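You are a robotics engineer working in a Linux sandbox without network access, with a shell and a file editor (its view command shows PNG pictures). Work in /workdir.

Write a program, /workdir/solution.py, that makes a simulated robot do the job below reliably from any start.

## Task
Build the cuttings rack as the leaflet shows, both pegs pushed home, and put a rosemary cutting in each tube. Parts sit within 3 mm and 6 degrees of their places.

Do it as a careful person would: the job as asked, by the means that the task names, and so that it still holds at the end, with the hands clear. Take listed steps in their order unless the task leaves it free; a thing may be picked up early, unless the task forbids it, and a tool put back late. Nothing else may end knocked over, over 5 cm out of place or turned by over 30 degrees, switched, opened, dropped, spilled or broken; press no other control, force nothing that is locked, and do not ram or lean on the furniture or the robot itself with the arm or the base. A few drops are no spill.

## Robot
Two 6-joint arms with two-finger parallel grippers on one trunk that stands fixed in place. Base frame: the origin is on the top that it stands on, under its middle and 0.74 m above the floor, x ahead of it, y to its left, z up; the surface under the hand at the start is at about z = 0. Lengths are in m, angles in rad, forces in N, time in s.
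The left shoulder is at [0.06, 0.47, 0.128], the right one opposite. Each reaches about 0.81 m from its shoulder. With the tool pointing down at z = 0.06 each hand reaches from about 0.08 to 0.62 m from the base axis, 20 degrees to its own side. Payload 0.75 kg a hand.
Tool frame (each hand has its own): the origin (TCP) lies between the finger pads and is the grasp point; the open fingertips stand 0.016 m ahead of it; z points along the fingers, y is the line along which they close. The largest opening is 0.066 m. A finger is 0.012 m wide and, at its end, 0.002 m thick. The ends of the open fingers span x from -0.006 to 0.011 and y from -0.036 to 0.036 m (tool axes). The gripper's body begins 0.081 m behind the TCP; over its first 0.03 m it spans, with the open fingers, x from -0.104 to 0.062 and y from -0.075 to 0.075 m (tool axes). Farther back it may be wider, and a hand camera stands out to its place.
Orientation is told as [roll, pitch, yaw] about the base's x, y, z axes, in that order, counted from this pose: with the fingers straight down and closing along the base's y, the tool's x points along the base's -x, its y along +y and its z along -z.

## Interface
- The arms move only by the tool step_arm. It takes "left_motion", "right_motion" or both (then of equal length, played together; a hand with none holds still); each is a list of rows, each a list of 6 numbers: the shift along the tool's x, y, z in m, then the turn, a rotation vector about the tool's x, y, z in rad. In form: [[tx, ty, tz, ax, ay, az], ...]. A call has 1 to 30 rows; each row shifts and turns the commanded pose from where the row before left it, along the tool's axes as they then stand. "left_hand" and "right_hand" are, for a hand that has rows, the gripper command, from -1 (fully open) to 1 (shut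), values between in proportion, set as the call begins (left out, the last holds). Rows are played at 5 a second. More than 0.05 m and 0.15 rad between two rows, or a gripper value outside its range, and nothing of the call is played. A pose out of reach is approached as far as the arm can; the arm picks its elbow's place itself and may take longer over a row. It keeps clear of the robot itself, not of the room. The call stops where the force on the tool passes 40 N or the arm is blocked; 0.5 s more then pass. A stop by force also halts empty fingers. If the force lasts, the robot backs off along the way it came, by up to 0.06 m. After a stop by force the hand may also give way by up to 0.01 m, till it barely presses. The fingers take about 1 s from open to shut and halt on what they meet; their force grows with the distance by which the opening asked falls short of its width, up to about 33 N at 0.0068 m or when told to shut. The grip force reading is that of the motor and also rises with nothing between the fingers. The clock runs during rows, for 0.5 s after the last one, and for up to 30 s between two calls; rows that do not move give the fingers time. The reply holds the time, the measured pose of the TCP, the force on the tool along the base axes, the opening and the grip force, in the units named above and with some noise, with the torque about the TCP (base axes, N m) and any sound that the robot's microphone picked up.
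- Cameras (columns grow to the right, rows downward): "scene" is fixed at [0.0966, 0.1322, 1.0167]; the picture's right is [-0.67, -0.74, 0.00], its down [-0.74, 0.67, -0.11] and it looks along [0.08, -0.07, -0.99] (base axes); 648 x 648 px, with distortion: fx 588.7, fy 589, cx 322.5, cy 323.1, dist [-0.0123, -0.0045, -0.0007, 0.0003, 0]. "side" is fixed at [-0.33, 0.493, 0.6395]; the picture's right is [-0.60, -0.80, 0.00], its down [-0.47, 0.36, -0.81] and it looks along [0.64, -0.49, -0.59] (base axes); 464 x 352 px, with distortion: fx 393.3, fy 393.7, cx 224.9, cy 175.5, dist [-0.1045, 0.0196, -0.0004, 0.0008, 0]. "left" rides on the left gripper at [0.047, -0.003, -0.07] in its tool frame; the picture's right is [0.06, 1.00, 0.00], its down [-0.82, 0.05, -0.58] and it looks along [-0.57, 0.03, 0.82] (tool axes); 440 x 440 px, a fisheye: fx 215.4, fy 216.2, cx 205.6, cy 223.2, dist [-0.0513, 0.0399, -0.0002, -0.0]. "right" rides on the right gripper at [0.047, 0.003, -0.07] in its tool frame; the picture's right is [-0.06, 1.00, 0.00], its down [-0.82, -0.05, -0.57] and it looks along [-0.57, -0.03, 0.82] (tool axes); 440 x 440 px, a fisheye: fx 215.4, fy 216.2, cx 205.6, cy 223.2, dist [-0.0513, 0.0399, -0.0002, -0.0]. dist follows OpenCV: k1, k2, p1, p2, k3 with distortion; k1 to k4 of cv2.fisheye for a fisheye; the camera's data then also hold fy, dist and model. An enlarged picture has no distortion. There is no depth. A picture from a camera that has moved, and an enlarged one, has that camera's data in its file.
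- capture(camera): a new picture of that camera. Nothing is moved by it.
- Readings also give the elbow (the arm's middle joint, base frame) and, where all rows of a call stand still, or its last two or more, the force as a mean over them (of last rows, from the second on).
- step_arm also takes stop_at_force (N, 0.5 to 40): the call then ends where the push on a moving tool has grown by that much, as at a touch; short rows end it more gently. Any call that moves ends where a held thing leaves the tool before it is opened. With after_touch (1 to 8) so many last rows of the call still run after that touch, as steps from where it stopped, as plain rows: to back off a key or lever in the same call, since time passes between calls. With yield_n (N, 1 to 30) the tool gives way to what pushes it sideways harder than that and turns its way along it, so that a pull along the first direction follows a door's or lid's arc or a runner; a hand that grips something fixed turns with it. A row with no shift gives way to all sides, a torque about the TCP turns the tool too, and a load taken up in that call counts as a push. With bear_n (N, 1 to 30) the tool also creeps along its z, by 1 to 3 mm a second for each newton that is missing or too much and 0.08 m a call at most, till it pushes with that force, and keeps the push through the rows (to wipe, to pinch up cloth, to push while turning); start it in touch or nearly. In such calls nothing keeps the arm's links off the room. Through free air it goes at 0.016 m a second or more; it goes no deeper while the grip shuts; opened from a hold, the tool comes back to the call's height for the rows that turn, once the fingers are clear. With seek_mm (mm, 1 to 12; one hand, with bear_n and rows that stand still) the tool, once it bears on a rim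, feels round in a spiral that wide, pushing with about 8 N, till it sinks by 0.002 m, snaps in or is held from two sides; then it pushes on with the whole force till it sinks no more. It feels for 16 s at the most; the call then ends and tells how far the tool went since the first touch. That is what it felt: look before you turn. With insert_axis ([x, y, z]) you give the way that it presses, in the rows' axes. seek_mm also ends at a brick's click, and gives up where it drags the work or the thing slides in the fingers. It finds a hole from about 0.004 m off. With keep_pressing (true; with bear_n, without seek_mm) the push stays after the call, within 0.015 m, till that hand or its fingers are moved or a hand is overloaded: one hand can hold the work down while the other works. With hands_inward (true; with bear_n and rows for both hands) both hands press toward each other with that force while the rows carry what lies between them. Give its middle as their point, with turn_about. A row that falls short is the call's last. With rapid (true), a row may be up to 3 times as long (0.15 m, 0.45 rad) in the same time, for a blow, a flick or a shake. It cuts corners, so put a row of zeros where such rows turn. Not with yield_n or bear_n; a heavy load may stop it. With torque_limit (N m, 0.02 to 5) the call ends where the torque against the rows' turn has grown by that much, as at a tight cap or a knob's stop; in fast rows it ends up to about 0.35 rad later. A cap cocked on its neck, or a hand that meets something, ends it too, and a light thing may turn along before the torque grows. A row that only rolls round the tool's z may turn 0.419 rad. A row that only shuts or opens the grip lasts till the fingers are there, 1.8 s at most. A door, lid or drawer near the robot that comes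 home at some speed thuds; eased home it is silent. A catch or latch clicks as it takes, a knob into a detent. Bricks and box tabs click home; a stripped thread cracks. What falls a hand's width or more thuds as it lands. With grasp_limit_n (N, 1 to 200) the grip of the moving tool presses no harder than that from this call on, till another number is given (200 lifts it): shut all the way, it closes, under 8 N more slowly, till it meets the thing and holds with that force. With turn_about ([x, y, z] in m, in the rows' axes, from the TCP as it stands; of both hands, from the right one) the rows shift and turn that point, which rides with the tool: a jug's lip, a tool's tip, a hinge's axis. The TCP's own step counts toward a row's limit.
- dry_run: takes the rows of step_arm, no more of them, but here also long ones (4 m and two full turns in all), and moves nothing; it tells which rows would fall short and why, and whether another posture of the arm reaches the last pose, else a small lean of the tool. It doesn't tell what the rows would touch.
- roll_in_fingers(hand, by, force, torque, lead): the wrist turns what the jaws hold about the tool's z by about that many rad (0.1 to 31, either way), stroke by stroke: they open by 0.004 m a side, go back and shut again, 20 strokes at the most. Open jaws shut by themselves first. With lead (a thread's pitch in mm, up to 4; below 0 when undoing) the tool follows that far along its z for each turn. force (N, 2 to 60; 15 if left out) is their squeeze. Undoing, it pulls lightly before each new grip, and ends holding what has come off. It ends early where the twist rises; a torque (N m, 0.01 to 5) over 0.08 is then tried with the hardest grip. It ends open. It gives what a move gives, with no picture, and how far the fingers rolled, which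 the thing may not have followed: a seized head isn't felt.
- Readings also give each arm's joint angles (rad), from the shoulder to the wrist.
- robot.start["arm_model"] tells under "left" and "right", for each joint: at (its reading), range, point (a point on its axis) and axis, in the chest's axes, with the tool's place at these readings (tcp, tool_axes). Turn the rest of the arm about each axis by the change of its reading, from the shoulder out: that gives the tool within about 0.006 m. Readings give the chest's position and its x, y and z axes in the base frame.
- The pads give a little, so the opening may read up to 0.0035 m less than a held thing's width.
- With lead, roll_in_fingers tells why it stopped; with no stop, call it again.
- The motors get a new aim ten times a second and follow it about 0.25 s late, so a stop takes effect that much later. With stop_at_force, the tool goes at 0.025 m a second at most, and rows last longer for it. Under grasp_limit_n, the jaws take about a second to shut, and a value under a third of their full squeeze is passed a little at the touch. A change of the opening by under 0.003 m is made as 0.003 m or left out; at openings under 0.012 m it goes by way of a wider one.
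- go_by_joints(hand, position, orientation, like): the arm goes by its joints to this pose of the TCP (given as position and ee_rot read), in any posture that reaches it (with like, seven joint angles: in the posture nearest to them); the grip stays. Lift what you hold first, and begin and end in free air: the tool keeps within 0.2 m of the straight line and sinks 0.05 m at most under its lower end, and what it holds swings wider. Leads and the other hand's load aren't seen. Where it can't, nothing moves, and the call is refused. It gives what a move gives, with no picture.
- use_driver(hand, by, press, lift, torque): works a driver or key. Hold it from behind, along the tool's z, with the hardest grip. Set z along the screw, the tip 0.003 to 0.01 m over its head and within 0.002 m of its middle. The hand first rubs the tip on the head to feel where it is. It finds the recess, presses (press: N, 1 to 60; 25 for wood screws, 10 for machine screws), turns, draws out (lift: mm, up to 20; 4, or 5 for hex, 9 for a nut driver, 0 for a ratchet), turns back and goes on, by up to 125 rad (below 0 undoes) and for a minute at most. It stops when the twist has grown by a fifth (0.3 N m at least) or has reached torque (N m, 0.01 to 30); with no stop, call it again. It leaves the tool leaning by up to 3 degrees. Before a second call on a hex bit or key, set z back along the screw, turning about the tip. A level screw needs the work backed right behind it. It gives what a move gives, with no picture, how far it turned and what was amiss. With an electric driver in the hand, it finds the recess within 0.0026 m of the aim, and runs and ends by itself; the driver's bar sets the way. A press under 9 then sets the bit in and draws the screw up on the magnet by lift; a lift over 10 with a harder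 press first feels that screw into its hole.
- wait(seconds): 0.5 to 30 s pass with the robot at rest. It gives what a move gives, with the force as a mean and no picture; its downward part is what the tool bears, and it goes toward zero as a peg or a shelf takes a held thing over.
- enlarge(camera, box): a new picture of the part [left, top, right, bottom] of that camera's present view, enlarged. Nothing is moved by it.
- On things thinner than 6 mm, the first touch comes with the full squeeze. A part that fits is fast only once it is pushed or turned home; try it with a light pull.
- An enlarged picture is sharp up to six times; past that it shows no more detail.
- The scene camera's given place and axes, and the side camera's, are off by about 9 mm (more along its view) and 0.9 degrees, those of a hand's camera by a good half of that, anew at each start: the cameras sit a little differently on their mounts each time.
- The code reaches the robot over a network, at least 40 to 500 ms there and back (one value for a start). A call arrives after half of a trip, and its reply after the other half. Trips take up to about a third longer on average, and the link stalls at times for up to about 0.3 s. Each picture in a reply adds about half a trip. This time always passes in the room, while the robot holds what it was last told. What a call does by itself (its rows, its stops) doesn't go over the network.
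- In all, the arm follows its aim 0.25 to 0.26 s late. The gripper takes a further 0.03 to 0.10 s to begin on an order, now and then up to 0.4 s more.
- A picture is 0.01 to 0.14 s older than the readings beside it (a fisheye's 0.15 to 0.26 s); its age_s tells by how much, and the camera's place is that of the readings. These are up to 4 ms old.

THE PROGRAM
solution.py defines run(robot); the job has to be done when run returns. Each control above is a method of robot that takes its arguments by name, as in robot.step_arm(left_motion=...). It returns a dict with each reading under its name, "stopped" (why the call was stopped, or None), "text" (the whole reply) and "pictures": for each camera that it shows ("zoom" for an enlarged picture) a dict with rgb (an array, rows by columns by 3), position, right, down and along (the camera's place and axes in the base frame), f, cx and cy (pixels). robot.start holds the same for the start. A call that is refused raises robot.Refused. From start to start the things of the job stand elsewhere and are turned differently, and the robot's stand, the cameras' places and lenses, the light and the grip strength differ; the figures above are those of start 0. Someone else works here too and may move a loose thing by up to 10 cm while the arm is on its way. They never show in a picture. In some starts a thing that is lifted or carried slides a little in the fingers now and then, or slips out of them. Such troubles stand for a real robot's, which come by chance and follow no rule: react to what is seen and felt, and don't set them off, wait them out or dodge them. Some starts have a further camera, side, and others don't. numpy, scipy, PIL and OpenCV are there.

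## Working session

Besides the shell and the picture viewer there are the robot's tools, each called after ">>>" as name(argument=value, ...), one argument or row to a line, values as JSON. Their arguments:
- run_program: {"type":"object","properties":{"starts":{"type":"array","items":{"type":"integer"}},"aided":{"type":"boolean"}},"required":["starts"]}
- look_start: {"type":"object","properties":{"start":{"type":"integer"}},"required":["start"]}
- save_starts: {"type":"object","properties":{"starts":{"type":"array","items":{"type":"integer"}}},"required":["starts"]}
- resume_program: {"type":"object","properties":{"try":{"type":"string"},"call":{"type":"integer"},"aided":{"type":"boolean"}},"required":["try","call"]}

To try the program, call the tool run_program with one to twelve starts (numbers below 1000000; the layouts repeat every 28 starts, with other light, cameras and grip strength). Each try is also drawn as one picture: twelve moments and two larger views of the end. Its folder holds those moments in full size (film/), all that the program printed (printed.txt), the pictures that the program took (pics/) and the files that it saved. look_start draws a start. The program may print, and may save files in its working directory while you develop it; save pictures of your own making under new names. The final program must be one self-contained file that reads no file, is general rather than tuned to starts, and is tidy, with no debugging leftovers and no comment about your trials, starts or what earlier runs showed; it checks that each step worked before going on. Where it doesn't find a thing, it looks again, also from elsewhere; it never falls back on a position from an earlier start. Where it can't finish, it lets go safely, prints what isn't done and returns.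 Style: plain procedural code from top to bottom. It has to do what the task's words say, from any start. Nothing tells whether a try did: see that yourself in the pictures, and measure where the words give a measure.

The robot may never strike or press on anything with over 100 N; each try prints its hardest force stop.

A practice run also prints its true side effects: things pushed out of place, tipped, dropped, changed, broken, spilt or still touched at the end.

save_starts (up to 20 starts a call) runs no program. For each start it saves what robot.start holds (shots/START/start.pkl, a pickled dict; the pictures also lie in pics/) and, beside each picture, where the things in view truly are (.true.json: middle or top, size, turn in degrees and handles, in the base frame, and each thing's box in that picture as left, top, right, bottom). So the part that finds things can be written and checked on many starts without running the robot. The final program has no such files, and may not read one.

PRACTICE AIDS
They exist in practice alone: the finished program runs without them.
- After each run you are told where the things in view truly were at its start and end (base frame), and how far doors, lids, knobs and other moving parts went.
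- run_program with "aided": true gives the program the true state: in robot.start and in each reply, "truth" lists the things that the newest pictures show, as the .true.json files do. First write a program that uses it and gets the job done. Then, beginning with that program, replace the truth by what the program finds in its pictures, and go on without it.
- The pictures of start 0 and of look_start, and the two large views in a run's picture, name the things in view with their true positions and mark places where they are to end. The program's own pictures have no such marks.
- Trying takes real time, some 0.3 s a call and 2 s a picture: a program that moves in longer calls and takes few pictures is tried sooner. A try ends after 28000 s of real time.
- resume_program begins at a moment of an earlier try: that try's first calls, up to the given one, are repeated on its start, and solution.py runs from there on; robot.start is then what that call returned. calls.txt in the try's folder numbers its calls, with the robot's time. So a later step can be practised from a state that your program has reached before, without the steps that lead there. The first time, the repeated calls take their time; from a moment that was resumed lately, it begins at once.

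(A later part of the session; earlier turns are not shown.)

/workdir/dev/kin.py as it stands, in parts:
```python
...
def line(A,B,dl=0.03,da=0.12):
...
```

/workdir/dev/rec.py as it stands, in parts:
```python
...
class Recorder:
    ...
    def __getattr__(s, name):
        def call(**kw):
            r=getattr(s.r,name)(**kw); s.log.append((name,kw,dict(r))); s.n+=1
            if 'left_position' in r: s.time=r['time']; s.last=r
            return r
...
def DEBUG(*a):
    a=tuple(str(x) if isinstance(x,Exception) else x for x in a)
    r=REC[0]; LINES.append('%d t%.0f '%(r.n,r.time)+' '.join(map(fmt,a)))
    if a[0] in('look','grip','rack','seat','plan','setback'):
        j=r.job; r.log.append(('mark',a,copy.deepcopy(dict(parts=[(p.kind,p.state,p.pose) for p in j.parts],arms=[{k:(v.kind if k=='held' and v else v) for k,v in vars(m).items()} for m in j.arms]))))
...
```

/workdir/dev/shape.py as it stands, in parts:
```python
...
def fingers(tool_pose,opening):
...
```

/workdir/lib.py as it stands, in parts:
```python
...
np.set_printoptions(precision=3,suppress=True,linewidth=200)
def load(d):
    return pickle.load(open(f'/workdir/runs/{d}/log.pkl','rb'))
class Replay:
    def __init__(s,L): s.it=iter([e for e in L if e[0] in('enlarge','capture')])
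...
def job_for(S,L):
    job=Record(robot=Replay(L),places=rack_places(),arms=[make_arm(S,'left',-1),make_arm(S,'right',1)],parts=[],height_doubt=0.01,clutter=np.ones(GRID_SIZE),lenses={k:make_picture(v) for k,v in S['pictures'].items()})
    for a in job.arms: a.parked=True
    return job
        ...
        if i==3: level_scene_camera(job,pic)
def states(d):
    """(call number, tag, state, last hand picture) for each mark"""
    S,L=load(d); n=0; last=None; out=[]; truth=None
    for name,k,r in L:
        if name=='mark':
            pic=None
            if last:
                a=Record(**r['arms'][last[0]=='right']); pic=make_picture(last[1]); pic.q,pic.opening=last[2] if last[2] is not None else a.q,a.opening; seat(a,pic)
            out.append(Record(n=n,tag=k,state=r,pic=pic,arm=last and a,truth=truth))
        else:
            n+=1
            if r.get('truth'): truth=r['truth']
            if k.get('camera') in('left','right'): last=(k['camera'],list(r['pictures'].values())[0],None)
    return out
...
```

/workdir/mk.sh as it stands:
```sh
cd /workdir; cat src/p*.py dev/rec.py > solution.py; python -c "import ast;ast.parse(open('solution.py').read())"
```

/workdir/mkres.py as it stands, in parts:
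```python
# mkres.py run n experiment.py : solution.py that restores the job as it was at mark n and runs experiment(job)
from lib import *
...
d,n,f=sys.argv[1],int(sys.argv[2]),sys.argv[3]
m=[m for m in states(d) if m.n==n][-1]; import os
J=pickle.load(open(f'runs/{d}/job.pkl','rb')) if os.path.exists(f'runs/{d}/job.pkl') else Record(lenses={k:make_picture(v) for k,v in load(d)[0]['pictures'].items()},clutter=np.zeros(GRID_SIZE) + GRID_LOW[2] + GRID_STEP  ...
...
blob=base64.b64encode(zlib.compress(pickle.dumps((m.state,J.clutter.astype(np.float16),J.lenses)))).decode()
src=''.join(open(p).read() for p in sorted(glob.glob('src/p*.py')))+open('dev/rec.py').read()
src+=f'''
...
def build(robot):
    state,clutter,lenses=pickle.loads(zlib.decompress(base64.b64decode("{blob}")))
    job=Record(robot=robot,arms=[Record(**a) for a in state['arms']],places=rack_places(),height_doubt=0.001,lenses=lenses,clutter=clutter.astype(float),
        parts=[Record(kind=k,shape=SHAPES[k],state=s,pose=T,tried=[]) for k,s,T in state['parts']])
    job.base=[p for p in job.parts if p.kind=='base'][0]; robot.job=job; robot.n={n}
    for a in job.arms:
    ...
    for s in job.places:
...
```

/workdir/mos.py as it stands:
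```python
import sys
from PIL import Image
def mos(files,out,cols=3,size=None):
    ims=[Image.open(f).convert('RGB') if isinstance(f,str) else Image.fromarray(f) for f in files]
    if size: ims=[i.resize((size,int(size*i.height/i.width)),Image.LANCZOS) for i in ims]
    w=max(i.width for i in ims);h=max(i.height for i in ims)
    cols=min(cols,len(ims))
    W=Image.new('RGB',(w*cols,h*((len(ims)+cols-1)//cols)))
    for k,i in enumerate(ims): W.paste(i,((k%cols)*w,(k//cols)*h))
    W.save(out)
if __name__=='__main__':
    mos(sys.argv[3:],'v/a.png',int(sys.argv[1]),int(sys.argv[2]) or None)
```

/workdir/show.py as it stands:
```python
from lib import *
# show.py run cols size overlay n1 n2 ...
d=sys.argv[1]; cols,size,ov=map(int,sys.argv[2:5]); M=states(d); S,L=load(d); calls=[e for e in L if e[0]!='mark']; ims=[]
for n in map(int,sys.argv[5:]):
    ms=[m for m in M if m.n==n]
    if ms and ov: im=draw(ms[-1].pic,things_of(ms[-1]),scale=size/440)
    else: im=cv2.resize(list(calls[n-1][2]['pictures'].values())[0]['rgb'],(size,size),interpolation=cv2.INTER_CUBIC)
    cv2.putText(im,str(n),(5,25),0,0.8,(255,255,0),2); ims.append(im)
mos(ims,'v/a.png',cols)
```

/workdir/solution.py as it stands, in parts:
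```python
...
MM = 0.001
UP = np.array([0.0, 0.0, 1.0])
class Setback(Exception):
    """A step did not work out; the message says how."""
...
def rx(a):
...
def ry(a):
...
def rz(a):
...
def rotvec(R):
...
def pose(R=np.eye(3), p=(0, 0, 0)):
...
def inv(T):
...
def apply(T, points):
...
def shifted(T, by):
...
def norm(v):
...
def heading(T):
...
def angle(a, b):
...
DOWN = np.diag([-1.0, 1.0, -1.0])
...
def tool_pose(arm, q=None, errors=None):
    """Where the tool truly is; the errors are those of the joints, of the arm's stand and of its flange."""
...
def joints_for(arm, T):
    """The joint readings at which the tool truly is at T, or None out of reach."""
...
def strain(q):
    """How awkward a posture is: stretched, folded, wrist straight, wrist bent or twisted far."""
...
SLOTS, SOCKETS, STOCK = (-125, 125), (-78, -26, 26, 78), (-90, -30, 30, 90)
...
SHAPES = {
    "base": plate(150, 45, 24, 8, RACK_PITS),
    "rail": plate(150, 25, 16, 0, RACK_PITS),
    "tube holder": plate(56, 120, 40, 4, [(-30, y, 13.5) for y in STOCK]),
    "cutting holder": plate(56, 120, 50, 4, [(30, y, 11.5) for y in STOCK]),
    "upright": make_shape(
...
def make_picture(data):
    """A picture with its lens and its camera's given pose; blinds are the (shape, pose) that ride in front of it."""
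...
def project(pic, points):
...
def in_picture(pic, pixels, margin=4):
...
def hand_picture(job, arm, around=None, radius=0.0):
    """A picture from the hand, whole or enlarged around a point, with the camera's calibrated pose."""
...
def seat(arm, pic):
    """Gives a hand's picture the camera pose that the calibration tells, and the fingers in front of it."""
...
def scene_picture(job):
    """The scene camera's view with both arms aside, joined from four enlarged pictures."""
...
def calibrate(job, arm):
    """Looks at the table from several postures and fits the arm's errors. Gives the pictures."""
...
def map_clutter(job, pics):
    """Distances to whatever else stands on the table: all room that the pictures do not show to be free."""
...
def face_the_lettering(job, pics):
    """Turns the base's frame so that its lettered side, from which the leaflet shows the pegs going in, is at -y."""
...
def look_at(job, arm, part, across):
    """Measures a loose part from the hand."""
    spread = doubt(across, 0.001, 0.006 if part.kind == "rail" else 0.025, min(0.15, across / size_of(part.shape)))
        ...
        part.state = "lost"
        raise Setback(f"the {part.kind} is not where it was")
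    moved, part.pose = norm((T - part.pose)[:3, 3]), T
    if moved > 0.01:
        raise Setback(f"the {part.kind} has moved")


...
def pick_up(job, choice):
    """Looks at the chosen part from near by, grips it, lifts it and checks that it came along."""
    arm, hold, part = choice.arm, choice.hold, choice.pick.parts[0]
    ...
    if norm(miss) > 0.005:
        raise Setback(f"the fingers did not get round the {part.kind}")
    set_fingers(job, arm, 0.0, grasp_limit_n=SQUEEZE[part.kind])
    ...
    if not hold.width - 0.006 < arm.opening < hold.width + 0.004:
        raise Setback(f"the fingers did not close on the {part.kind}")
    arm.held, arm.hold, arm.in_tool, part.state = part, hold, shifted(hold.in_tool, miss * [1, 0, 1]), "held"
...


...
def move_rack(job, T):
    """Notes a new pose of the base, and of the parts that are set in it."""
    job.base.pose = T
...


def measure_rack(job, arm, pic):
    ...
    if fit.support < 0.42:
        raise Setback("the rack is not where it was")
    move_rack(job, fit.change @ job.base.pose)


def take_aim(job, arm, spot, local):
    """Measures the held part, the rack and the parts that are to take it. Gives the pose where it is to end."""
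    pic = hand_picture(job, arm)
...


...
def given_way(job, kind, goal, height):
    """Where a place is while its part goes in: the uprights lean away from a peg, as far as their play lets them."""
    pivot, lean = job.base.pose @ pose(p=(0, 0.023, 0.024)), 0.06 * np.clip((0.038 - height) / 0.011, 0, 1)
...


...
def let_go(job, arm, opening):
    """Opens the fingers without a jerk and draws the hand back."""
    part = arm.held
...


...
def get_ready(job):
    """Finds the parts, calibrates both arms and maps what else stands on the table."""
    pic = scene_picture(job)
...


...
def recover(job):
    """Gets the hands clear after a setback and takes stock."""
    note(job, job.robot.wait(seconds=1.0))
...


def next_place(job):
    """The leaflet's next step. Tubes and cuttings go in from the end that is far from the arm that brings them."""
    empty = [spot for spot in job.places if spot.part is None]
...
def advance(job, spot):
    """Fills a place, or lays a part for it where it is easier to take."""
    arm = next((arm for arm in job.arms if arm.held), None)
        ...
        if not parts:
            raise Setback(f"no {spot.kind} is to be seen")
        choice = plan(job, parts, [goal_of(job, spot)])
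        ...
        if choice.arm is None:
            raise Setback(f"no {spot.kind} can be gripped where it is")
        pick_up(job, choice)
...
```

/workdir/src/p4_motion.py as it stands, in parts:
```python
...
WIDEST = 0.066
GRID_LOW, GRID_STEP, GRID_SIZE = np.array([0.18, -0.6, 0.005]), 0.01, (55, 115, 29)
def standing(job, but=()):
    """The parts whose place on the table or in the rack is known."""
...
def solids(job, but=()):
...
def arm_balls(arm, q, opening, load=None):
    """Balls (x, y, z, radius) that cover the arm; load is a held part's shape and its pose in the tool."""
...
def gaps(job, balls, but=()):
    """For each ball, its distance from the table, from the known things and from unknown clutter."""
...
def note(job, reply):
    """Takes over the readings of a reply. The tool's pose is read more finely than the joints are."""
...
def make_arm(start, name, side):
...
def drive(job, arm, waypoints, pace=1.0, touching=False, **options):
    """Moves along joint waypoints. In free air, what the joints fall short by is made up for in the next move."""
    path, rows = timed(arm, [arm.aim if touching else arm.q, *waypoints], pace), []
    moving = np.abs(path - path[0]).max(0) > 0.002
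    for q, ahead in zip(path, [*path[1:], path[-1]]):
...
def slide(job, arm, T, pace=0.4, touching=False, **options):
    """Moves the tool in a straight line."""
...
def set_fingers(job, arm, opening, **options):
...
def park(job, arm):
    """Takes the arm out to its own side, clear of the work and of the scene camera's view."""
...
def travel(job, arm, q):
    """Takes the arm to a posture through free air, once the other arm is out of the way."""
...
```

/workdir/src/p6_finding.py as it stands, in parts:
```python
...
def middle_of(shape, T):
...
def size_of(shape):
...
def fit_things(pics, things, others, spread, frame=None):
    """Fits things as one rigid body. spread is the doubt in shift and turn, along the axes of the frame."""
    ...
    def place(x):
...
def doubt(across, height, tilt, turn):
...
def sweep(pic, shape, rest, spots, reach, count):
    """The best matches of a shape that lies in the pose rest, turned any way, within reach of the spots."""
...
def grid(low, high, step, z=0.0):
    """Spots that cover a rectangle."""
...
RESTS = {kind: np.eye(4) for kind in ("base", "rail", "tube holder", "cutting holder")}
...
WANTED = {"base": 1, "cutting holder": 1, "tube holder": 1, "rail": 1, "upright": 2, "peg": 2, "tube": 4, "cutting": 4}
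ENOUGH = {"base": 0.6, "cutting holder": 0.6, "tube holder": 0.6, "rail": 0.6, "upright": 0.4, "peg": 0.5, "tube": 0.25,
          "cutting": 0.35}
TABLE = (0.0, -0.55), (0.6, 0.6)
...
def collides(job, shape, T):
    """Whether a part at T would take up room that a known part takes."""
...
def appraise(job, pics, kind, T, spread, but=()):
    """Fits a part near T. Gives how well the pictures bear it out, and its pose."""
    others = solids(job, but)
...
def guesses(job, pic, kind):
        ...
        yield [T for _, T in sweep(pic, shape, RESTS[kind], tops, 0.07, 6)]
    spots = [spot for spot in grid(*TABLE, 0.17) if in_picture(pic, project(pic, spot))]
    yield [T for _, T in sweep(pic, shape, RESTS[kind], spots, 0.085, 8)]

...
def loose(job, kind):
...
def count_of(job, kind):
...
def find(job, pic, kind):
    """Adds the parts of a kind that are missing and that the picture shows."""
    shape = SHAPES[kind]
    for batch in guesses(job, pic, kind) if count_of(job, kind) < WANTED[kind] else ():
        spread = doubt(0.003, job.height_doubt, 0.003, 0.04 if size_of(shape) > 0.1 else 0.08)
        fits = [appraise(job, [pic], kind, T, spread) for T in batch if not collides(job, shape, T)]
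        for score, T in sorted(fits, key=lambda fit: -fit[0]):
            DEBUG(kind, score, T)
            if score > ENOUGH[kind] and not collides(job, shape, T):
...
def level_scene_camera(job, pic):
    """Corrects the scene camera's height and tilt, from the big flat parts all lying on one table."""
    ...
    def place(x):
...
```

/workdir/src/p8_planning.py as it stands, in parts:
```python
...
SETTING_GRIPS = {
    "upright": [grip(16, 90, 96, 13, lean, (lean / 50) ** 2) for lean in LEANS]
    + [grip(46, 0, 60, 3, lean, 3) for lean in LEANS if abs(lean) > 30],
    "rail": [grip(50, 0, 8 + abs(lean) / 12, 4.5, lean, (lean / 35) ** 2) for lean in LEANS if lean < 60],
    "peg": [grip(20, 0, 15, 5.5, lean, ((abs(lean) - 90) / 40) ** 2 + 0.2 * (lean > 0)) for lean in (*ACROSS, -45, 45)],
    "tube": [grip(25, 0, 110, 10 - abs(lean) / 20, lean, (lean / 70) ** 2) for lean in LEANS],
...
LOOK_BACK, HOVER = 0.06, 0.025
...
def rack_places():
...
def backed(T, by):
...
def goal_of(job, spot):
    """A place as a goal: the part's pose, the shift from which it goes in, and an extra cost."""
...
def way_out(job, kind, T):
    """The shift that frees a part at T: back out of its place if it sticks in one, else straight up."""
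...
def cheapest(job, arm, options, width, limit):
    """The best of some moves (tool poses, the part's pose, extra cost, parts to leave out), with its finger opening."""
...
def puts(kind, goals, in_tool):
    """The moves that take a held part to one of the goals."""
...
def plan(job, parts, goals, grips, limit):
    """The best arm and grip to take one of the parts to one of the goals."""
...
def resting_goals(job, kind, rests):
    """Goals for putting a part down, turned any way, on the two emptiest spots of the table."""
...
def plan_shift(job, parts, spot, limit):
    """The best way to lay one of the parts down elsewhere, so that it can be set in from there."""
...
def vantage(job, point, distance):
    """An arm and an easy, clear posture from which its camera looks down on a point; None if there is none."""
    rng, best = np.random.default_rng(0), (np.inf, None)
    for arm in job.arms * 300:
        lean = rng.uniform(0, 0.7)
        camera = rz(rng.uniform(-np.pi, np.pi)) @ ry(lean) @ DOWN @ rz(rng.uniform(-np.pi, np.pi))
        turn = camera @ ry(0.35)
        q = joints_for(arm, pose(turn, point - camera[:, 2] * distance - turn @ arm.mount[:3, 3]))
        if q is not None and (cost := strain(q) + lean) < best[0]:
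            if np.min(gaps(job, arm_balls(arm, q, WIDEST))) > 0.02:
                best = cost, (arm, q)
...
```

```bash
cd /workdir; cp -r src src_bak2; cat > src/p9_handling.py <<'EOF'
# ---------------------------------------------------------------- measuring from the hand

def held_pose(arm):
    return tool_pose(arm) @ arm.in_tool


def in_hand(job):
    return [(arm.held.shape, held_pose(arm)) for arm in job.arms if arm.held]


def look_down(job, point, distance):
    """A picture of a point from above, taken by a free hand, from another side each time."""
    found = vantage(job, point, distance)
    if found is None:
        return None
    set_fingers(job, found[0], WIDEST)
    travel(job, *found)
    return hand_picture(job, found[0])


def look_at(job, arm, part, across):
    """Measures a loose part from the hand."""
    spread = doubt(across, 0.001, 0.006 if part.kind == "rail" else 0.025, min(0.15, across / size_of(part.shape)))
    score, T = appraise(job, [hand_picture(job, arm)], part.kind, part.pose, spread, [part])
    DEBUG('look', part.kind, score, (T - part.pose)[:3, 3] * 1000, np.degrees(rotvec(T[:3, :3] @ part.pose[:3, :3].T)))
    if score < 0.8 * ENOUGH[part.kind]:
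        part.state = "lost"
        raise Setback(f"the {part.kind} is not where it was")
    moved, part.pose = norm((T - part.pose)[:3, 3]), T
    if moved > 0.01:
        raise Setback(f"the {part.kind} has moved")


def slipped_out(arm):
    return arm.opening < min(arm.hold.width - 0.006, 0.012)


def measure_grip(job, arm, pic, swings=(0,)):
    """Measures how the held part sits in the fingers, in which it may have swung. Tells whether the picture shows it."""
    part, tool, fits = arm.held, tool_pose(arm, pic.q), []
    if slipped_out(arm):
        raise Setback(f"the {part.kind} has slipped out of the fingers")
    pad, turn = tool @ pose(p=arm.hold.pad), 0.03 if part.kind == "rail" else 0.08
    for swing in swings:
        T = pad @ pose(ry(swing)) @ inv(pad) @ tool @ arm.in_tool
        for wide in (0.5, 2.5):
            spread = np.array([0.003 * wide, 0.0007, 0.003 * wide, 0.015, turn * wide, 0.015])
            fit = fit_things([pic], [(part.shape, T)], solids(job), spread, pad)
            fits.append((fit.support * min(1, fit.count / 40) - 0.01 * wide - 0.05 * bool(swing), fit.change @ T))
    score, T = max(fits, key=lambda fit: fit[0])
    DEBUG('grip', part.kind, [round(float(f[0]), 2) for f in fits], fit.count, (inv(tool) @ T @ inv(arm.in_tool))[:3, 3] * 1000, np.degrees(rotvec((inv(tool) @ T @ inv(arm.in_tool))[:3, :3])))
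    if score > 0.8 * ENOUGH[part.kind]:
        arm.in_tool = inv(tool) @ T
    return score > 0.8 * ENOUGH[part.kind]


def check_grip(job, arm, pic):
    if not measure_grip(job, arm, pic) and not measure_grip(job, arm, pic, np.arange(-1.5, 1.6, 0.25)):
        raise Setback(f"the {arm.held.kind} is not in the fingers as it was")


def move_rack(job, T):
    """Notes a new pose of the base, and of the parts that are set in it."""
    job.base.pose = T
    for spot in job.places:
        if spot.part:
            spot.part.pose = T @ spot.pose


def measure_rack(job, pic):
    """Measures where the rack stands now. Tells whether the picture shows it about where it was."""
    move_rack(job, pose(rz(heading(job.base.pose)), job.base.pose[:3, 3] * [1, 1, 0]))
    firm = [job.base] + [spot.part for spot in job.places[:3] if spot.part]
    fit = fit_things([pic], [(part.shape, part.pose) for part in firm], solids(job, firm) + in_hand(job),
                     doubt(0.003, 0.0015, 0.002, 0.02))
    DEBUG('rack', fit.support, fit.count, fit.x * [3, 3, 1.5, 0.11, 0.11, 1.1])
    if fit.support > 0.42:
        move_rack(job, fit.change @ job.base.pose)
    return fit.support > 0.42


def measure_seat(job, pic, spot):
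    """How well a picture shows a part in or over its place, and that part's pose counted from the place."""
    goal, fits = job.base.pose @ spot.pose, []
    for height in {"tube": (0, 0.007, 0.014, 0.088), "rail": (0, 0.008, 0.017, 0.035)}.get(spot.kind, (0, 0.006, 0.012)):
        spread = doubt(0.002, 0.002, 0.015, 0.015)
        score, T = appraise(job, [pic], spot.kind, goal @ pose(p=UP * height), spread, [spot.part])
        fits.append((score - 0.04 * (height > 0), inv(goal) @ T))
    DEBUG('seat', spot.kind, [round(float(f[0]), 2) for f in fits], max(fits, key=lambda fit: fit[0])[1], np.degrees(rotvec(max(fits, key=lambda fit: fit[0])[1][:3, :3])))
    return max(fits, key=lambda fit: fit[0])


def check_seats(job, spots, pic=None):
    """Checks that parts sit in their places. Those in doubt are looked at from other sides before they are given up."""
    doubtful = [(spot, 0.0, np.eye(4)) for spot in spots if spot.part]
    for _ in range(3 + len(doubtful) // 3):
        if doubtful:
            pic = pic or look_down(job, middle_of(doubtful[0][0].part.shape, doubtful[0][0].part.pose), 0.22)
        if pic and measure_rack(job, pic):
            seen = [max(old, (old[0], *measure_seat(job, pic, old[0])), key=lambda fit: fit[1]) for old in doubtful]
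            doubtful = [(spot, score, off) for spot, score, off in seen[1:] + seen[:1]
                        if score < 0.8 * ENOUGH[spot.kind] or norm(off[:2, 3]) > 0.003 or angle(off[:3, 2], UP) > 0.09
                        or abs(off[2, 3]) > (0.015 if spot.kind == "peg" else 0.0025)]
        pic = None
    for spot, score, off in doubtful:
        spot.part.state = "loose" if score > 0.8 * ENOUGH[spot.kind] else "lost"
        spot.part.pose, spot.part = job.base.pose @ spot.pose @ off, None
    if doubtful:
        raise Setback(f"a {doubtful[0][0].kind} does not sit in its place")


# ---------------------------------------------------------------- handling

SQUEEZE = {"upright": 30, "rail": 30, "peg": 30, "tube": 14, "cutting": 10}
TIPS = {"upright": [(0, 0, 0)], "rail": [(x * MM, 0, 0) for x in SLOTS], "peg": [(0, 0, -0.052)], "tube": [(0, 0, 0)],
        "cutting": [(0, 0, -0.01)]}
# The way in, in mm above the seat. Each run of stages begins over an edge on which the part may catch.
RUNS = {"upright": [(19, 13, 9)], "rail": [(40, 34, 30), (30, 24, 20), (20, 13), (13, 7)],
        "peg": [(45, 41, 37, 33), (33, 29, 25, 20), (20, 15, 10, 6)],
        "tube": [(95, 89, 85), (85, 74, 55, 35, 25, 19), (19, 13, 9)], "cutting": [(13, 7, 3)]}


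def pick_up(job, choice):
    """Looks at the chosen part from near by, grips it, lifts it and checks that it came along."""
    arm, hold, part = choice.arm, choice.hold, choice.pick.parts[0]
    part.pose = choice.pick.pose
    part.tried.append((arm.name, hold))
    set_fingers(job, arm, WIDEST)
    travel(job, arm, joints_for(arm, backed(part.pose @ inv(hold.in_tool), LOOK_BACK)))
    look_at(job, arm, part, 0.004)
    set_fingers(job, arm, choice.pick.opening)
    slide(job, arm, backed(part.pose @ inv(hold.in_tool), 0.03))
    look_at(job, arm, part, 0.0015)
    for back in (0.018, 0.008, 0.0):
        slide(job, arm, backed(part.pose @ inv(hold.in_tool), back))
    miss = apply(inv(tool_pose(arm)) @ part.pose @ inv(hold.in_tool), hold.pad) - hold.pad
    DEBUG('arrive', miss * 1000)
    if norm(miss) > 0.005:
        raise Setback(f"the fingers did not get round the {part.kind}")
    set_fingers(job, arm, 0.0, grasp_limit_n=SQUEEZE[part.kind])
    DEBUG('closed', arm.opening * 1000)
    if not hold.width - 0.006 < arm.opening < hold.width + 0.004:
        set_fingers(job, arm, choice.pick.opening)
        raise Setback(f"the fingers did not close on the {part.kind}")
    arm.held, arm.hold, arm.in_tool, arm.goes, part.state = part, hold, shifted(hold.in_tool, miss * [1, 0, 1]), 0, "held"
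    slide(job, arm, shifted(tool_pose(arm), way_out(job, part.kind, part.pose)))
    check_grip(job, arm, hand_picture(job, arm))


def let_go(job, arm, opening):
    """Opens the fingers without a jerk and draws the hand back."""
    arm.held.pose = held_pose(arm)
    drive(job, arm, [arm.q])
    set_fingers(job, arm, opening)
    arm.held.state, arm.held = "loose", None
    slide(job, arm, backed(tool_pose(arm), LOOK_BACK))
    set_fingers(job, arm, WIDEST)


def lay_down(job, arm, goals):
    """Puts the held part down at the best of the goals and looks where it has come to rest."""
    part, put = arm.held, cheapest(job, arm, puts(arm.held.kind, goals, arm.in_tool), arm.hold.width, 60.0)
    if put.pose is None:
        raise Setback(f"the {part.kind} cannot be put down from this grip")
    travel(job, arm, joints_for(arm, shifted(put.pose, way_out(job, part.kind, put.pose)) @ inv(arm.in_tool)))
    measure_grip(job, arm, hand_picture(job, arm))
    for height in (0.015, 0.006, 0.0):
        slide(job, arm, shifted(put.pose, height * UP) @ inv(arm.in_tool))
    let_go(job, arm, put.opening)
    part.pose = put.pose
    look_at(job, arm, part, 0.004)


def put_aside(job, arm):
    """Frees a hand: its part goes on the table, lying or standing, or else back to where it was taken from."""
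    part = arm.held
    rests = [RESTS[part.kind], np.eye(4)] if part.kind in ("upright", "tube") else [RESTS[part.kind]]
    lay_down(job, arm, resting_goals(job, part.kind, rests) + [(part.pose, way_out(job, part.kind, part.pose), 10.0)])


def take_aim(job, arm, spot, local):
    """Measures the held part, the rack and the parts that are to take it. Gives the pose where it is to end."""
    pic = hand_picture(job, arm)
    check_grip(job, arm, pic)
    if not measure_rack(job, pic):
        raise Setback("the rack is not where it was")
    goal = job.base.pose @ local
    takers = [other.part for other in job.places if other.kind == spot.into
              and ("rail" in (spot.kind, spot.into) or other.pose[0, 3] == spot.pose[0, 3])]
    if not takers:
        return goal
    fit = fit_things([pic], [(part.shape, part.pose) for part in takers], solids(job, takers) + in_hand(job),
                     doubt(0.001, 0.0005, 0.003, 0.004), pose(p=apply(goal, TIPS[spot.kind]).mean(0)))
    DEBUG('taker', fit.support, fit.count, fit.x * [1, 1, 0.5, 0.17, 0.17, 0.23])
    return fit.change @ goal if fit.support > 0.8 * ENOUGH[spot.into] else goal


def given_way(job, kind, goal, height):
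    """Where a place is while its part goes in: the uprights lean away from a peg, as far as their play lets them."""
    pivot, lean = job.base.pose @ pose(p=(0, 0.023, 0.024)), 0.06 * np.clip((0.038 - height) / 0.011, 0, 1)
    return pivot @ pose(rx(-lean)) @ inv(pivot) @ goal if kind == "peg" else goal


def progress(job, arm, goal, height):
    """How far the held part lags behind a height over its place, and by how much its tips miss sideways."""
    tips = np.array(TIPS[arm.held.kind])
    off = apply(inv(given_way(job, arm.held.kind, goal, height)) @ held_pose(arm), tips) - tips
    return off[:, 2].max() - height, norm(off[:, :2]).max()


def bring(job, arm, goal, height, touching=False):
    """Takes the held part to a height over its place. Gives its progress."""
    target = given_way(job, arm.held.kind, goal, height) @ pose(p=UP * height)
    slide(job, arm, target @ inv(arm.in_tool), 0.3 if touching else 0.4, touching)
    DEBUG('bring', height * 1000, 'T' if touching else 'F', (inv(target) @ held_pose(arm))[:3, 3] * 1000, np.array(progress(job, arm, goal, height)) * 1000, job.robot.last[arm.name + '_force'] @ goal[:3, :3])
    return progress(job, arm, goal, height)


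def line_up(job, arm, goal, height):
    """Comes to a height over the place from a little higher, anew until the held part is well in line."""
    for again in range(4):
        if again:
            bring(job, arm, goal, height + 0.009)
        bring(job, arm, goal, height + 0.004)
        if bring(job, arm, goal, height)[1] < 0.001 + 0.0002 * again:
            return


def feed(job, arm, spot, local):
    """Feeds the held part in by short stages, which bounds the push. Where it catches, it is tried a little aside."""
    goal = take_aim(job, arm, spot, local)
    for run_of_stages in RUNS[spot.kind]:
        top, *stages = np.array(run_of_stages) * MM
        for attempt in range(10):
            aside = pose(p=0.00045 * np.sqrt(attempt) * rz(2.4 * attempt)[:, 0])
            if top > spot.mouth or attempt:
                bring(job, arm, goal @ aside, top + 0.009, attempt > 0)
                goal = take_aim(job, arm, spot, local) if top > spot.mouth else goal
                line_up(job, arm, goal @ aside, top)
            for stage in stages:
                if bring(job, arm, goal @ aside, stage, True)[0] > 0.0035:
                    break
            measure_grip(job, arm, hand_picture(job, arm))
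            if progress(job, arm, goal, stages[-1])[0] < 0.0028:
                break
            DEBUG('caught', spot.kind, progress(job, arm, goal, 0)[0] * 1000)
        else:
            bring(job, arm, goal, top + 0.009, True)
            raise Setback(f"the {spot.kind} does not go in")
    return goal


def set_in(job, arm, spot):
    """Takes the held part to its place, feeds it in, presses it home, lets it go and checks its seat."""
    part, put = arm.held, cheapest(job, arm, puts(spot.kind, [goal_of(job, spot)], arm.in_tool), arm.hold.width, 60.0)
    arm.goes += 1
    if put.pose is None:
        raise Setback(f"the {spot.kind} cannot be set in from this grip")
    local = inv(job.base.pose) @ put.pose
    travel(job, arm, joints_for(arm, put.pose @ pose(p=UP * (spot.depth + HOVER)) @ inv(arm.in_tool)))
    goal = feed(job, arm, spot, local)
    bring(job, arm, goal, 0.003, True)
    for depth in (0.002, 0.005):
        bring(job, arm, goal, -depth, True)
        measure_grip(job, arm, hand_picture(job, arm))
        if progress(job, arm, goal, 0.0)[0] < 0.0007:
            break
    if spot.kind == "peg":
        slide(job, arm, goal @ inv(arm.in_tool), 0.1, True)
    let_go(job, arm, put.opening)
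    part.state, part.pose, spot.part = "set", goal, part
    check_seats(job, [spot], hand_picture(job, arm))


def press_home(job, spot):
    """Looks how far a peg stands out, and pushes it home with the shut fingers. Tells whether that was needed."""
    near = goal_of(job, spot)[0] @ pose(p=0.008 * UP)
    options = [(cheapest(job, arm, puts("peg", [(near, near[:3, 2] * 0.012, hold.cost)], hold.in_tool), 0, 40.0), arm, hold)
               for hold in PRESSES for arm in job.arms]
    put, arm, hold = min(options, key=lambda option: option[0].cost)
    DEBUG('press', arm.name, put.cost, [k for k, h in enumerate(PRESSES) if h is hold])
    if put.pose is None:
        raise Setback("no hand gets at a peg's head")
    local = inv(job.base.pose) @ put.pose @ pose(p=-0.008 * UP)

    def tool_at(height):
        return job.base.pose @ local @ pose(p=UP * height) @ inv(hold.in_tool)

    set_fingers(job, arm, WIDEST)
    travel(job, arm, joints_for(arm, backed(tool_at(0.008), LOOK_BACK)))
    for pushes in range(5):
        pic = hand_picture(job, arm)
        score, off = measure_seat(job, pic, spot) if measure_rack(job, pic) else (0.0, None)
        if score < 0.8 * ENOUGH["peg"]:
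            raise Setback("a peg is not to be seen in its place")
        if off[2, 3] < 0.001 + 0.00025 * pushes:
            return pushes > 0
        set_fingers(job, arm, 0.0, grasp_limit_n=10)
        for height in (0.012, 0.006, 0.003):
            slide(job, arm, tool_at(off[2, 3] + height))
        for height in (off[2, 3] / 2, -0.0015 * (pushes + 1), 0.004):
            slide(job, arm, tool_at(height), 0.1, True)
            DEBUG('push', height * 1000, (inv(tool_at(0) @ hold.in_tool) @ tool_pose(arm) @ hold.in_tool)[:3, 3] * 1000)
        slide(job, arm, backed(tool_at(0.008), LOOK_BACK))
        set_fingers(job, arm, WIDEST)
    raise Setback("a peg does not go home")


def secure_pegs(job):
    """Pushes both pegs home, and looks again, as a push on one may shake the other."""
    for _ in range(3):
        if not any([press_home(job, spot) for spot in job.places if spot.kind == "peg"]):
            return


EOF
cat > src/pz_main.py <<'EOF'
# ---------------------------------------------------------------- the job

def look_around(job, kind):
    """Searches the table from the hands for the missing parts of a kind, beginning round the rack."""
    spots = grid((0.1, -0.45), (0.55, 0.55), 0.25)
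    for spot in sorted(spots, key=lambda spot: norm(spot - job.last_seen)):
        if count_of(job, kind) < WANTED[kind] and (pic := look_down(job, spot, 0.32)):
            find(job, pic, kind)


def get_ready(job):
    """Finds the parts, calibrates both arms and maps what else stands on the table."""
    job.parts, pic = [], scene_picture(job)
    for kind in WANTED:
        find(job, pic, kind)
        if kind == "base":
            look_around(job, kind)
        if not job.parts:
            raise Setback("the base is not to be seen")
        if kind == "rail":
            level_scene_camera(job, pic)
    job.base = job.parts[0]
    job.base.state = "set"
    pics = [pic] + [seen for arm in job.arms for seen in calibrate(job, arm)]
    map_clutter(job, pics)
    face_the_lettering(job, pics)
    job.ready = True


def find_rack(job, pic):
    """Finds the rack again where someone has moved it."""
    was, firm = job.base.pose, [job.base] + [spot.part for spot in job.places[:3] if spot.part]
    spots, fits = grid(was[:2, 3] - 0.15, was[:2, 3] + 0.15, 0.15), []
    for T in [was] + [T for _, T in sweep(pic, job.base.shape, np.eye(4), spots, 0.075, 6)]:
        move_rack(job, T if T[:3, 0] @ was[:3, 0] > 0 else T @ pose(rz(np.pi)))
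        fit = fit_things([pic], [(part.shape, part.pose) for part in firm], solids(job, firm), doubt(0.003, 0.001, 0.003, 0.04))
        fits.append((fit.support + 0.05 * (T is was), fit.change @ job.base.pose))
    score, T = max(fits, key=lambda fit: fit[0])
    DEBUG('findrack', [round(float(f[0]), 2) for f in fits], (T - was)[:3, 3] * 1000)
    move_rack(job, T if score > 0.45 else was)


def survey(job):
    """Looks over the table again: checks where the parts are and finds those that are missing."""
    pic = scene_picture(job)
    find_rack(job, pic)
    for part in standing(job):
        if part.state == "loose":
            score, T = appraise(job, [pic], part.kind, part.pose, doubt(0.002, 0.001, 0.003, 0.02), [part])
            DEBUG('survey', part.kind, score, (T - part.pose)[:3, 3] * 1000)
            if score < 0.8 * ENOUGH[part.kind]:
                part.state = "lost"
    for kind in WANTED:
        find(job, pic, kind)


def get_clear(job, arm):
    """Takes a hand away from what it is close to, with its part if it still has one and if that comes free."""
    if arm.held and slipped_out(arm):
        job.last_seen, arm.held.state, arm.held = held_pose(arm)[:3, 3], "lost", None
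    load = arm.held and (arm.held.shape, arm.in_tool)
    if np.min(gaps(job, arm_balls(arm, arm.q, arm.opening, load))) < 0.015:
        away = way_out(job, arm.held.kind, held_pose(arm)) if arm.held else -0.04 * tool_pose(arm)[:3, 2]
        try:
            slide(job, arm, shifted(tool_pose(arm), away), 0.3)
        except Setback:
            if arm.held and norm(tool_pose(arm)[:3, 3] - job.base.pose[:3, 3]) < 0.25 and arm.goes:
                let_go(job, arm, arm.opening + 0.008)


def recover(job):
    """Gets the hands clear after a setback and takes stock."""
    note(job, job.robot.wait(seconds=2.0))
    for arm in job.arms:
        get_clear(job, arm)
    survey(job)


def next_place(job):
    """The leaflet's next step. Tubes and cuttings go in from the end that is far from the arm that brings them."""
    empty = [spot for spot in job.places if spot.part is None]
    alike = [spot for spot in empty if spot.kind == empty[0].kind]
    return min(alike, key=lambda spot: goal_of(job, spot)[0][1, 3] * (1 if spot.kind == "tube" else -1), default=None)


def advance(job, spot):
    """Fills a place, or lays a part for it where it is easier to take."""
    for arm in job.arms:
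        if arm.held:
            return set_in(job, arm, spot) if arm.held.kind == spot.kind and arm.goes < 2 else put_aside(job, arm)
    if not loose(job, spot.kind):
        look_around(job, spot.kind)
    parts = loose(job, spot.kind)
    if not parts:
        raise Setback(f"no {spot.kind} is to be seen")
    direct = plan(job, parts, [goal_of(job, spot)], SETTING_GRIPS, 30.0)
    shift = plan_shift(job, parts, spot, direct.cost - 2) if direct.cost > 3.5 else Record(arm=None)
    DEBUG('plan', spot.kind, direct.arm and direct.arm.name, direct.cost, direct.arm and np.degrees(angle(direct.hold.in_tool[:3, 2], -UP)), shift.arm and (shift.arm.name, shift.cost))
    if shift.arm:
        pick_up(job, shift)
        lay_down(job, shift.arm, [(shift.put.pose, 0.04 * UP, 0.0)])
    elif direct.arm:
        pick_up(job, direct)
    else:
        raise Setback(f"no {spot.kind} can be gripped where it is")


def work(job):
    """Goes through the leaflet's steps that are left, and checks the whole at the end."""
    for kinds in (("upright", "rail", "peg"), ("tube", "cutting")):
        while (spot := next_place(job)) and spot.kind in kinds:
            advance(job, spot)
        if not spot:
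            check_seats(job, job.places)
        if not spot or not any(other.part for other in job.places if other.kind == "tube"):
            secure_pegs(job)
        if not spot:
            return


def build(robot):
    start = robot.start
    job = Record(robot=robot, arms=[make_arm(start, "left", -1), make_arm(start, "right", 1)], parts=[], base=None,
                 places=rack_places(), height_doubt=0.01, ready=False, last_seen=np.array([0.3, 0.0, 0.0]),
                 rng=np.random.default_rng(0), lenses={name: make_picture(data) for name, data in start["pictures"].items()},
                 clutter=np.zeros(GRID_SIZE) + GRID_LOW[2] + GRID_STEP * np.arange(GRID_SIZE[2]) - 0.15)
    robot.job = job
    finish(job)


def finish(job):
    done = False
    for attempt in range(8):
        try:
            if not job.ready:
                get_ready(job)
            elif attempt:
                recover(job)
            work(job)
            done = True
            break
        except (Setback, job.robot.Refused) as setback:
            DEBUG('setback', setback)
            print(f"Setback: {setback}")
    for arm in job.arms:
        try:
            get_clear(job, arm)
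            if arm.held:
                put_aside(job, arm)
            park(job, arm)
        except (Setback, job.robot.Refused) as setback:
            print(f"Setback: {setback}")
    empty = [spot.kind for spot in job.places if spot.part is None]
    print("The rack is built and planted." if done else f"Not done: {', '.join(empty) or 'the last check of the pegs'}.")


EOF
python - <<'EOF'
import re
p='src/p8_planning.py'; s=open(p).read()
s=s.replace('''    """An arm and an easy, clear posture from which its camera looks down on a point; None if there is none."""
    rng, best = np.random.default_rng(0), (np.inf, None)
    for arm in job.arms * 300:
        lean = rng.uniform(0, 0.7)
        camera = rz(rng.uniform(-np.pi, np.pi)) @ ry(lean) @ DOWN @ rz(rng.uniform(-np.pi, np.pi))
        turn = camera @ ry(0.35)
        q = joints_for(arm, pose(turn, point - camera[:, 2] * distance - turn @ arm.mount[:3, 3]))
        if q is not None and (cost := strain(q) + lean) < best[0]:
''','''    """A free arm and an easy, clear posture from which it looks down on a point, from a side drawn by lot; or None."""
    side, best = job.rng.uniform(-np.pi, np.pi), (np.inf, None)
    for arm in [arm for arm in job.arms if not arm.held] * 300:
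        lean, aside, roll = job.rng.uniform([0.1, -np.pi, -np.pi], [0.7, np.pi, np.pi])
        camera = rz(side + aside) @ ry(lean) @ DOWN @ rz(roll)
        turn = camera @ ry(0.35)
        q = joints_for(arm, pose(turn, point - camera[:, 2] * distance - turn @ arm.mount[:3, 3]))
        if q is not None and (cost := strain(q) + abs(lean - 0.45) + 0.3 * abs(aside)) < best[0]:
''')
open(p,'w').write(s)
p='src/p4_motion.py'; s=open(p).read()
s=s.replace(".max(0) > 0.002",".max(0) > 0.001")
open(p,'w').write(s)
p='src/p6_finding.py'; s=open(p).read()
s=s.replace('''    spots = [spot for spot in grid(*TABLE, 0.17) if in_picture(pic, project(pic, spot))]
    yield [T for _, T in sweep(pic, shape, RESTS[kind], spots, 0.085, 8)]''','''    step = 0.08 if pic.blinds else 0.17
    spots = [spot for spot in grid(*TABLE, step) if in_picture(pic, project(pic, spot))
             and (not pic.blinds or norm(spot - pic.camera[:3, 3]) < 0.42)]
    yield [T for _, T in sweep(pic, shape, RESTS[kind], spots, step / 2, 8)]''')
s=s.replace('''    """Adds the parts of a kind that are missing and that the picture shows."""
    shape = SHAPES[kind]
''','''    """Adds the missing parts of a kind that the picture shows, with less trust where one was lost before."""
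    shape = SHAPES[kind]
    lost = [middle_of(shape, part.pose) for part in job.parts if part.kind == kind and part.state == "lost"]
''')
s=s.replace('''        fits = [appraise(job, [pic], kind, T, spread) for T in batch if not collides(job, shape, T)]
''','''        fits = [appraise(job, [pic], kind, T, spread) for T in batch if not collides(job, shape, T)]
        fits = [(score * 0.9 ** sum(norm(middle_of(shape, T) - spot) < 0.015 for spot in lost), T) for score, T in fits]
''')
open(p,'w').write(s)
p='dev/rec.py'; s=open(p).read()
s=s.replace("('look','grip','rack','seat','plan','setback')","('look','grip','rack','seat','plan','setback','findrack','press')")
open(p,'w').write(s)
p='lib.py'; s=open(p).read()
s=s.replace("height_doubt=0.01,","height_doubt=0.01,rng=np.random.default_rng(0),last_seen=np.array([0.3,0,0]),")
open(p,'w').write(s)
p='mkres.py'; s=open(p).read()
s=s.replace("height_doubt=0.001,","height_doubt=0.001,ready=True,rng=np.random.default_rng(0),last_seen=np.array([0.3,0,0]),")
open(p,'w').write(s)
EOF
sh mk.sh; python -m pyflakes solution.py 2>&1 | head; nproc; free -m
```

```text
python3.13: No module named pyflakes
2
               total        used        free      shared  buff/cache   available
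Mem:            3984         273        3799          13          71        3711
Swap:              0           0           0
```

```bash
cd /workdir; python - <<'EOF'
p='src/pz_main.py'; s=open(p).read()
a=s.index('    for kinds in (("upright"'); b=s.index('def build(robot)')
s=s[:a]+'''    while spot := next_place(job):
        advance(job, spot)
        if spot.kind == "peg" and all(other.part for other in job.places if other.kind == "peg"):
            secure_pegs(job)
    check_seats(job, job.places)
    secure_pegs(job)


'''+s[b:]
s=s.replace('''            if arm.held and norm(tool_pose(arm)[:3, 3] - job.base.pose[:3, 3]) < 0.25 and arm.goes:
''','''            if arm.held:
''')
s=s.replace('''        get_clear(job, arm)
    survey(job)
''','''        get_clear(job, arm)
    survey(job)
    check_seats(job, job.places)
''')
open(p,'w').write(s)
p='src/p9_handling.py'; s=open(p).read()
s=s.replace('''    doubtful = [(spot, 0.0, np.eye(4)) for spot in spots if spot.part]
''','''    doubtful, looks = [(spot, 0.0, np.eye(4)) for spot in spots if spot.part], 0
''')
s=s.replace('''        if pic and measure_rack(job, pic):
''','''        if pic and measure_rack(job, pic):
            looks += 1
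''')
s=s.replace('''        pic = None
    for spot, score''','''        pic = None
    if doubtful and looks < 2:
        raise Setback("the rack is not where it was")
    for spot, score''')
open(p,'w').write(s)
EOF
sh mk.sh; ls -la runs/016_start7/log.pkl; ls runs/016_start7/pics | wc -l; du -sh runs/016_start7/pics; df -h /workdir | tail -1; python - <<'EOF'
from lib import *
S,L=load('016_start7')
import collections
print(collections.Counter((n,tuple(r.get('pictures',{}))) for n,k,r in L if n!='mark'))
EOF
```

```text
-rw-r--r-- 1 agent agent 30488141 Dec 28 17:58 runs/016_start7/log.pkl
264
38M	runs/016_start7/pics
/dev/vda        252G  3.0G   79G   4% /
Counter({('step_arm', ()): 119, ('capture', ('right',)): 22, ('capture', ('left',)): 15, ('enlarge', ('zoom',)): 4, ('go_by_joints', ()): 2})
```

```bash
cd /workdir; ls runs/016_start7/pics | head -24 | tr '\n' ' '; echo; head -14 runs/016_start7/calls.txt | cut -c1-100; python - <<'EOF'
from lib import *
S,L=load('016_start7')
C=[e for e in L if e[0]!='mark']
print([(i+1,n) for i,(n,k,r) in enumerate(C) if r.get('pictures')][:10])
r=[r for n,k,r in C if r.get('pictures')][0]
import glob
f=sorted(glob.glob('runs/016_start7/pics/*zoom.png'))[0]; print(f,np.abs(cv2.imread(f)[...,::-1].astype(int)-r['pictures']['zoom']['rgb']).max(), r['pictures']['zoom']['rgb'].shape)
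EOF
```

```text
000_left.json 000_left.png 000_right.json 000_right.png 000_scene.json 000_scene.png 000_side.json 000_side.png 007_zoom.json 007_zoom.png 008_zoom.json 008_zoom.png 009_zoom.json 009_zoom.png 010_zoom.json 010_zoom.png 013_left.json 013_left.png 015_left.json 015_left.png 018_left.json 018_left.png 020_left.json 020_left.png 
1 5.5 s step_arm
2 6.3 s go_by_joints
3 10.4 s step_arm
4 11.3 s go_by_joints
5 11.4 s enlarge
6 11.7 s enlarge
7 12.0 s enlarge
8 12.3 s enlarge
9 42.0 s step_arm
10 42.2 s capture
11 45.1 s step_arm
12 45.3 s capture
13 49.8 s step_arm
14 50.1 s capture
[(5, 'enlarge'), (6, 'enlarge'), (7, 'enlarge'), (8, 'enlarge'), (10, 'capture'), (12, 'capture'), (14, 'capture'), (16, 'capture'), (19, 'capture'), (21, 'capture')]
runs/016_start7/pics/007_zoom.png 0 (648, 648, 3)
```

```bash
cd /workdir; python - <<'EOF'
p='dev/rec.py'; s=open(p).read()
s=s.replace("s.log.append((name,kw,dict(r))); s.n+=1","d=dict(r); d['pictures']={k:{a:b for a,b in v.items() if a!='rgb'} for k,v in (r.get('pictures') or {}).items()}; s.log.append((name,kw,d)); s.n+=1")
open(p,'w').write(s)
p='lib.py'; s=open(p).read()
s=s.replace('''def load(d):
    return pickle.load(open(f'/workdir/runs/{d}/log.pkl','rb'))
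''','''class Lazy(dict):
    def __missing__(s,k):
        if k=='rgb': return cv2.imread(s['file'])[...,::-1].copy()
        raise KeyError(k)
def load(d):
    S,L=pickle.load(open(f'/workdir/runs/{d}/log.pkl','rb'))
    P=[(r['pictures'],k) for n,_,r in L if n!='mark' for k in r.get('pictures',{})]
    if P and 'rgb' not in P[0][0][P[0][1]]:
        F=sorted(glob.glob(f'/workdir/runs/{d}/pics/*.png'),key=lambda f:int(f.split('/')[-1].split('_')[0]))[-len(P):]
        for (p,k),f in zip(P,F):
            assert f.endswith(k+'.png'),(f,k); p[k]=Lazy(p[k],file=f)
    return S,L
''')
s=s.replace('''def states(d):
    """(call number, tag, state, last hand picture) for each mark"""
    S,L=load(d)''','''def states(d,only=None):
    """(call number, tag, state, last hand picture) for each mark"""
    S,L=load(d)''')
s=s.replace("            if last:\n","            if last and (only is None or n in only):\n")
open(p,'w').write(s)
p='show.py'; s=open(p).read()
s=s.replace("M=states(d);","M=states(d,list(map(int,sys.argv[5:])));")
open(p,'w').write(s)
p='mkres.py'; s=open(p).read()
s=s.replace("states(d) if","states(d,[n]) if")
open(p,'w').write(s)
EOF
sh mk.sh
```

```text
(no output)
```

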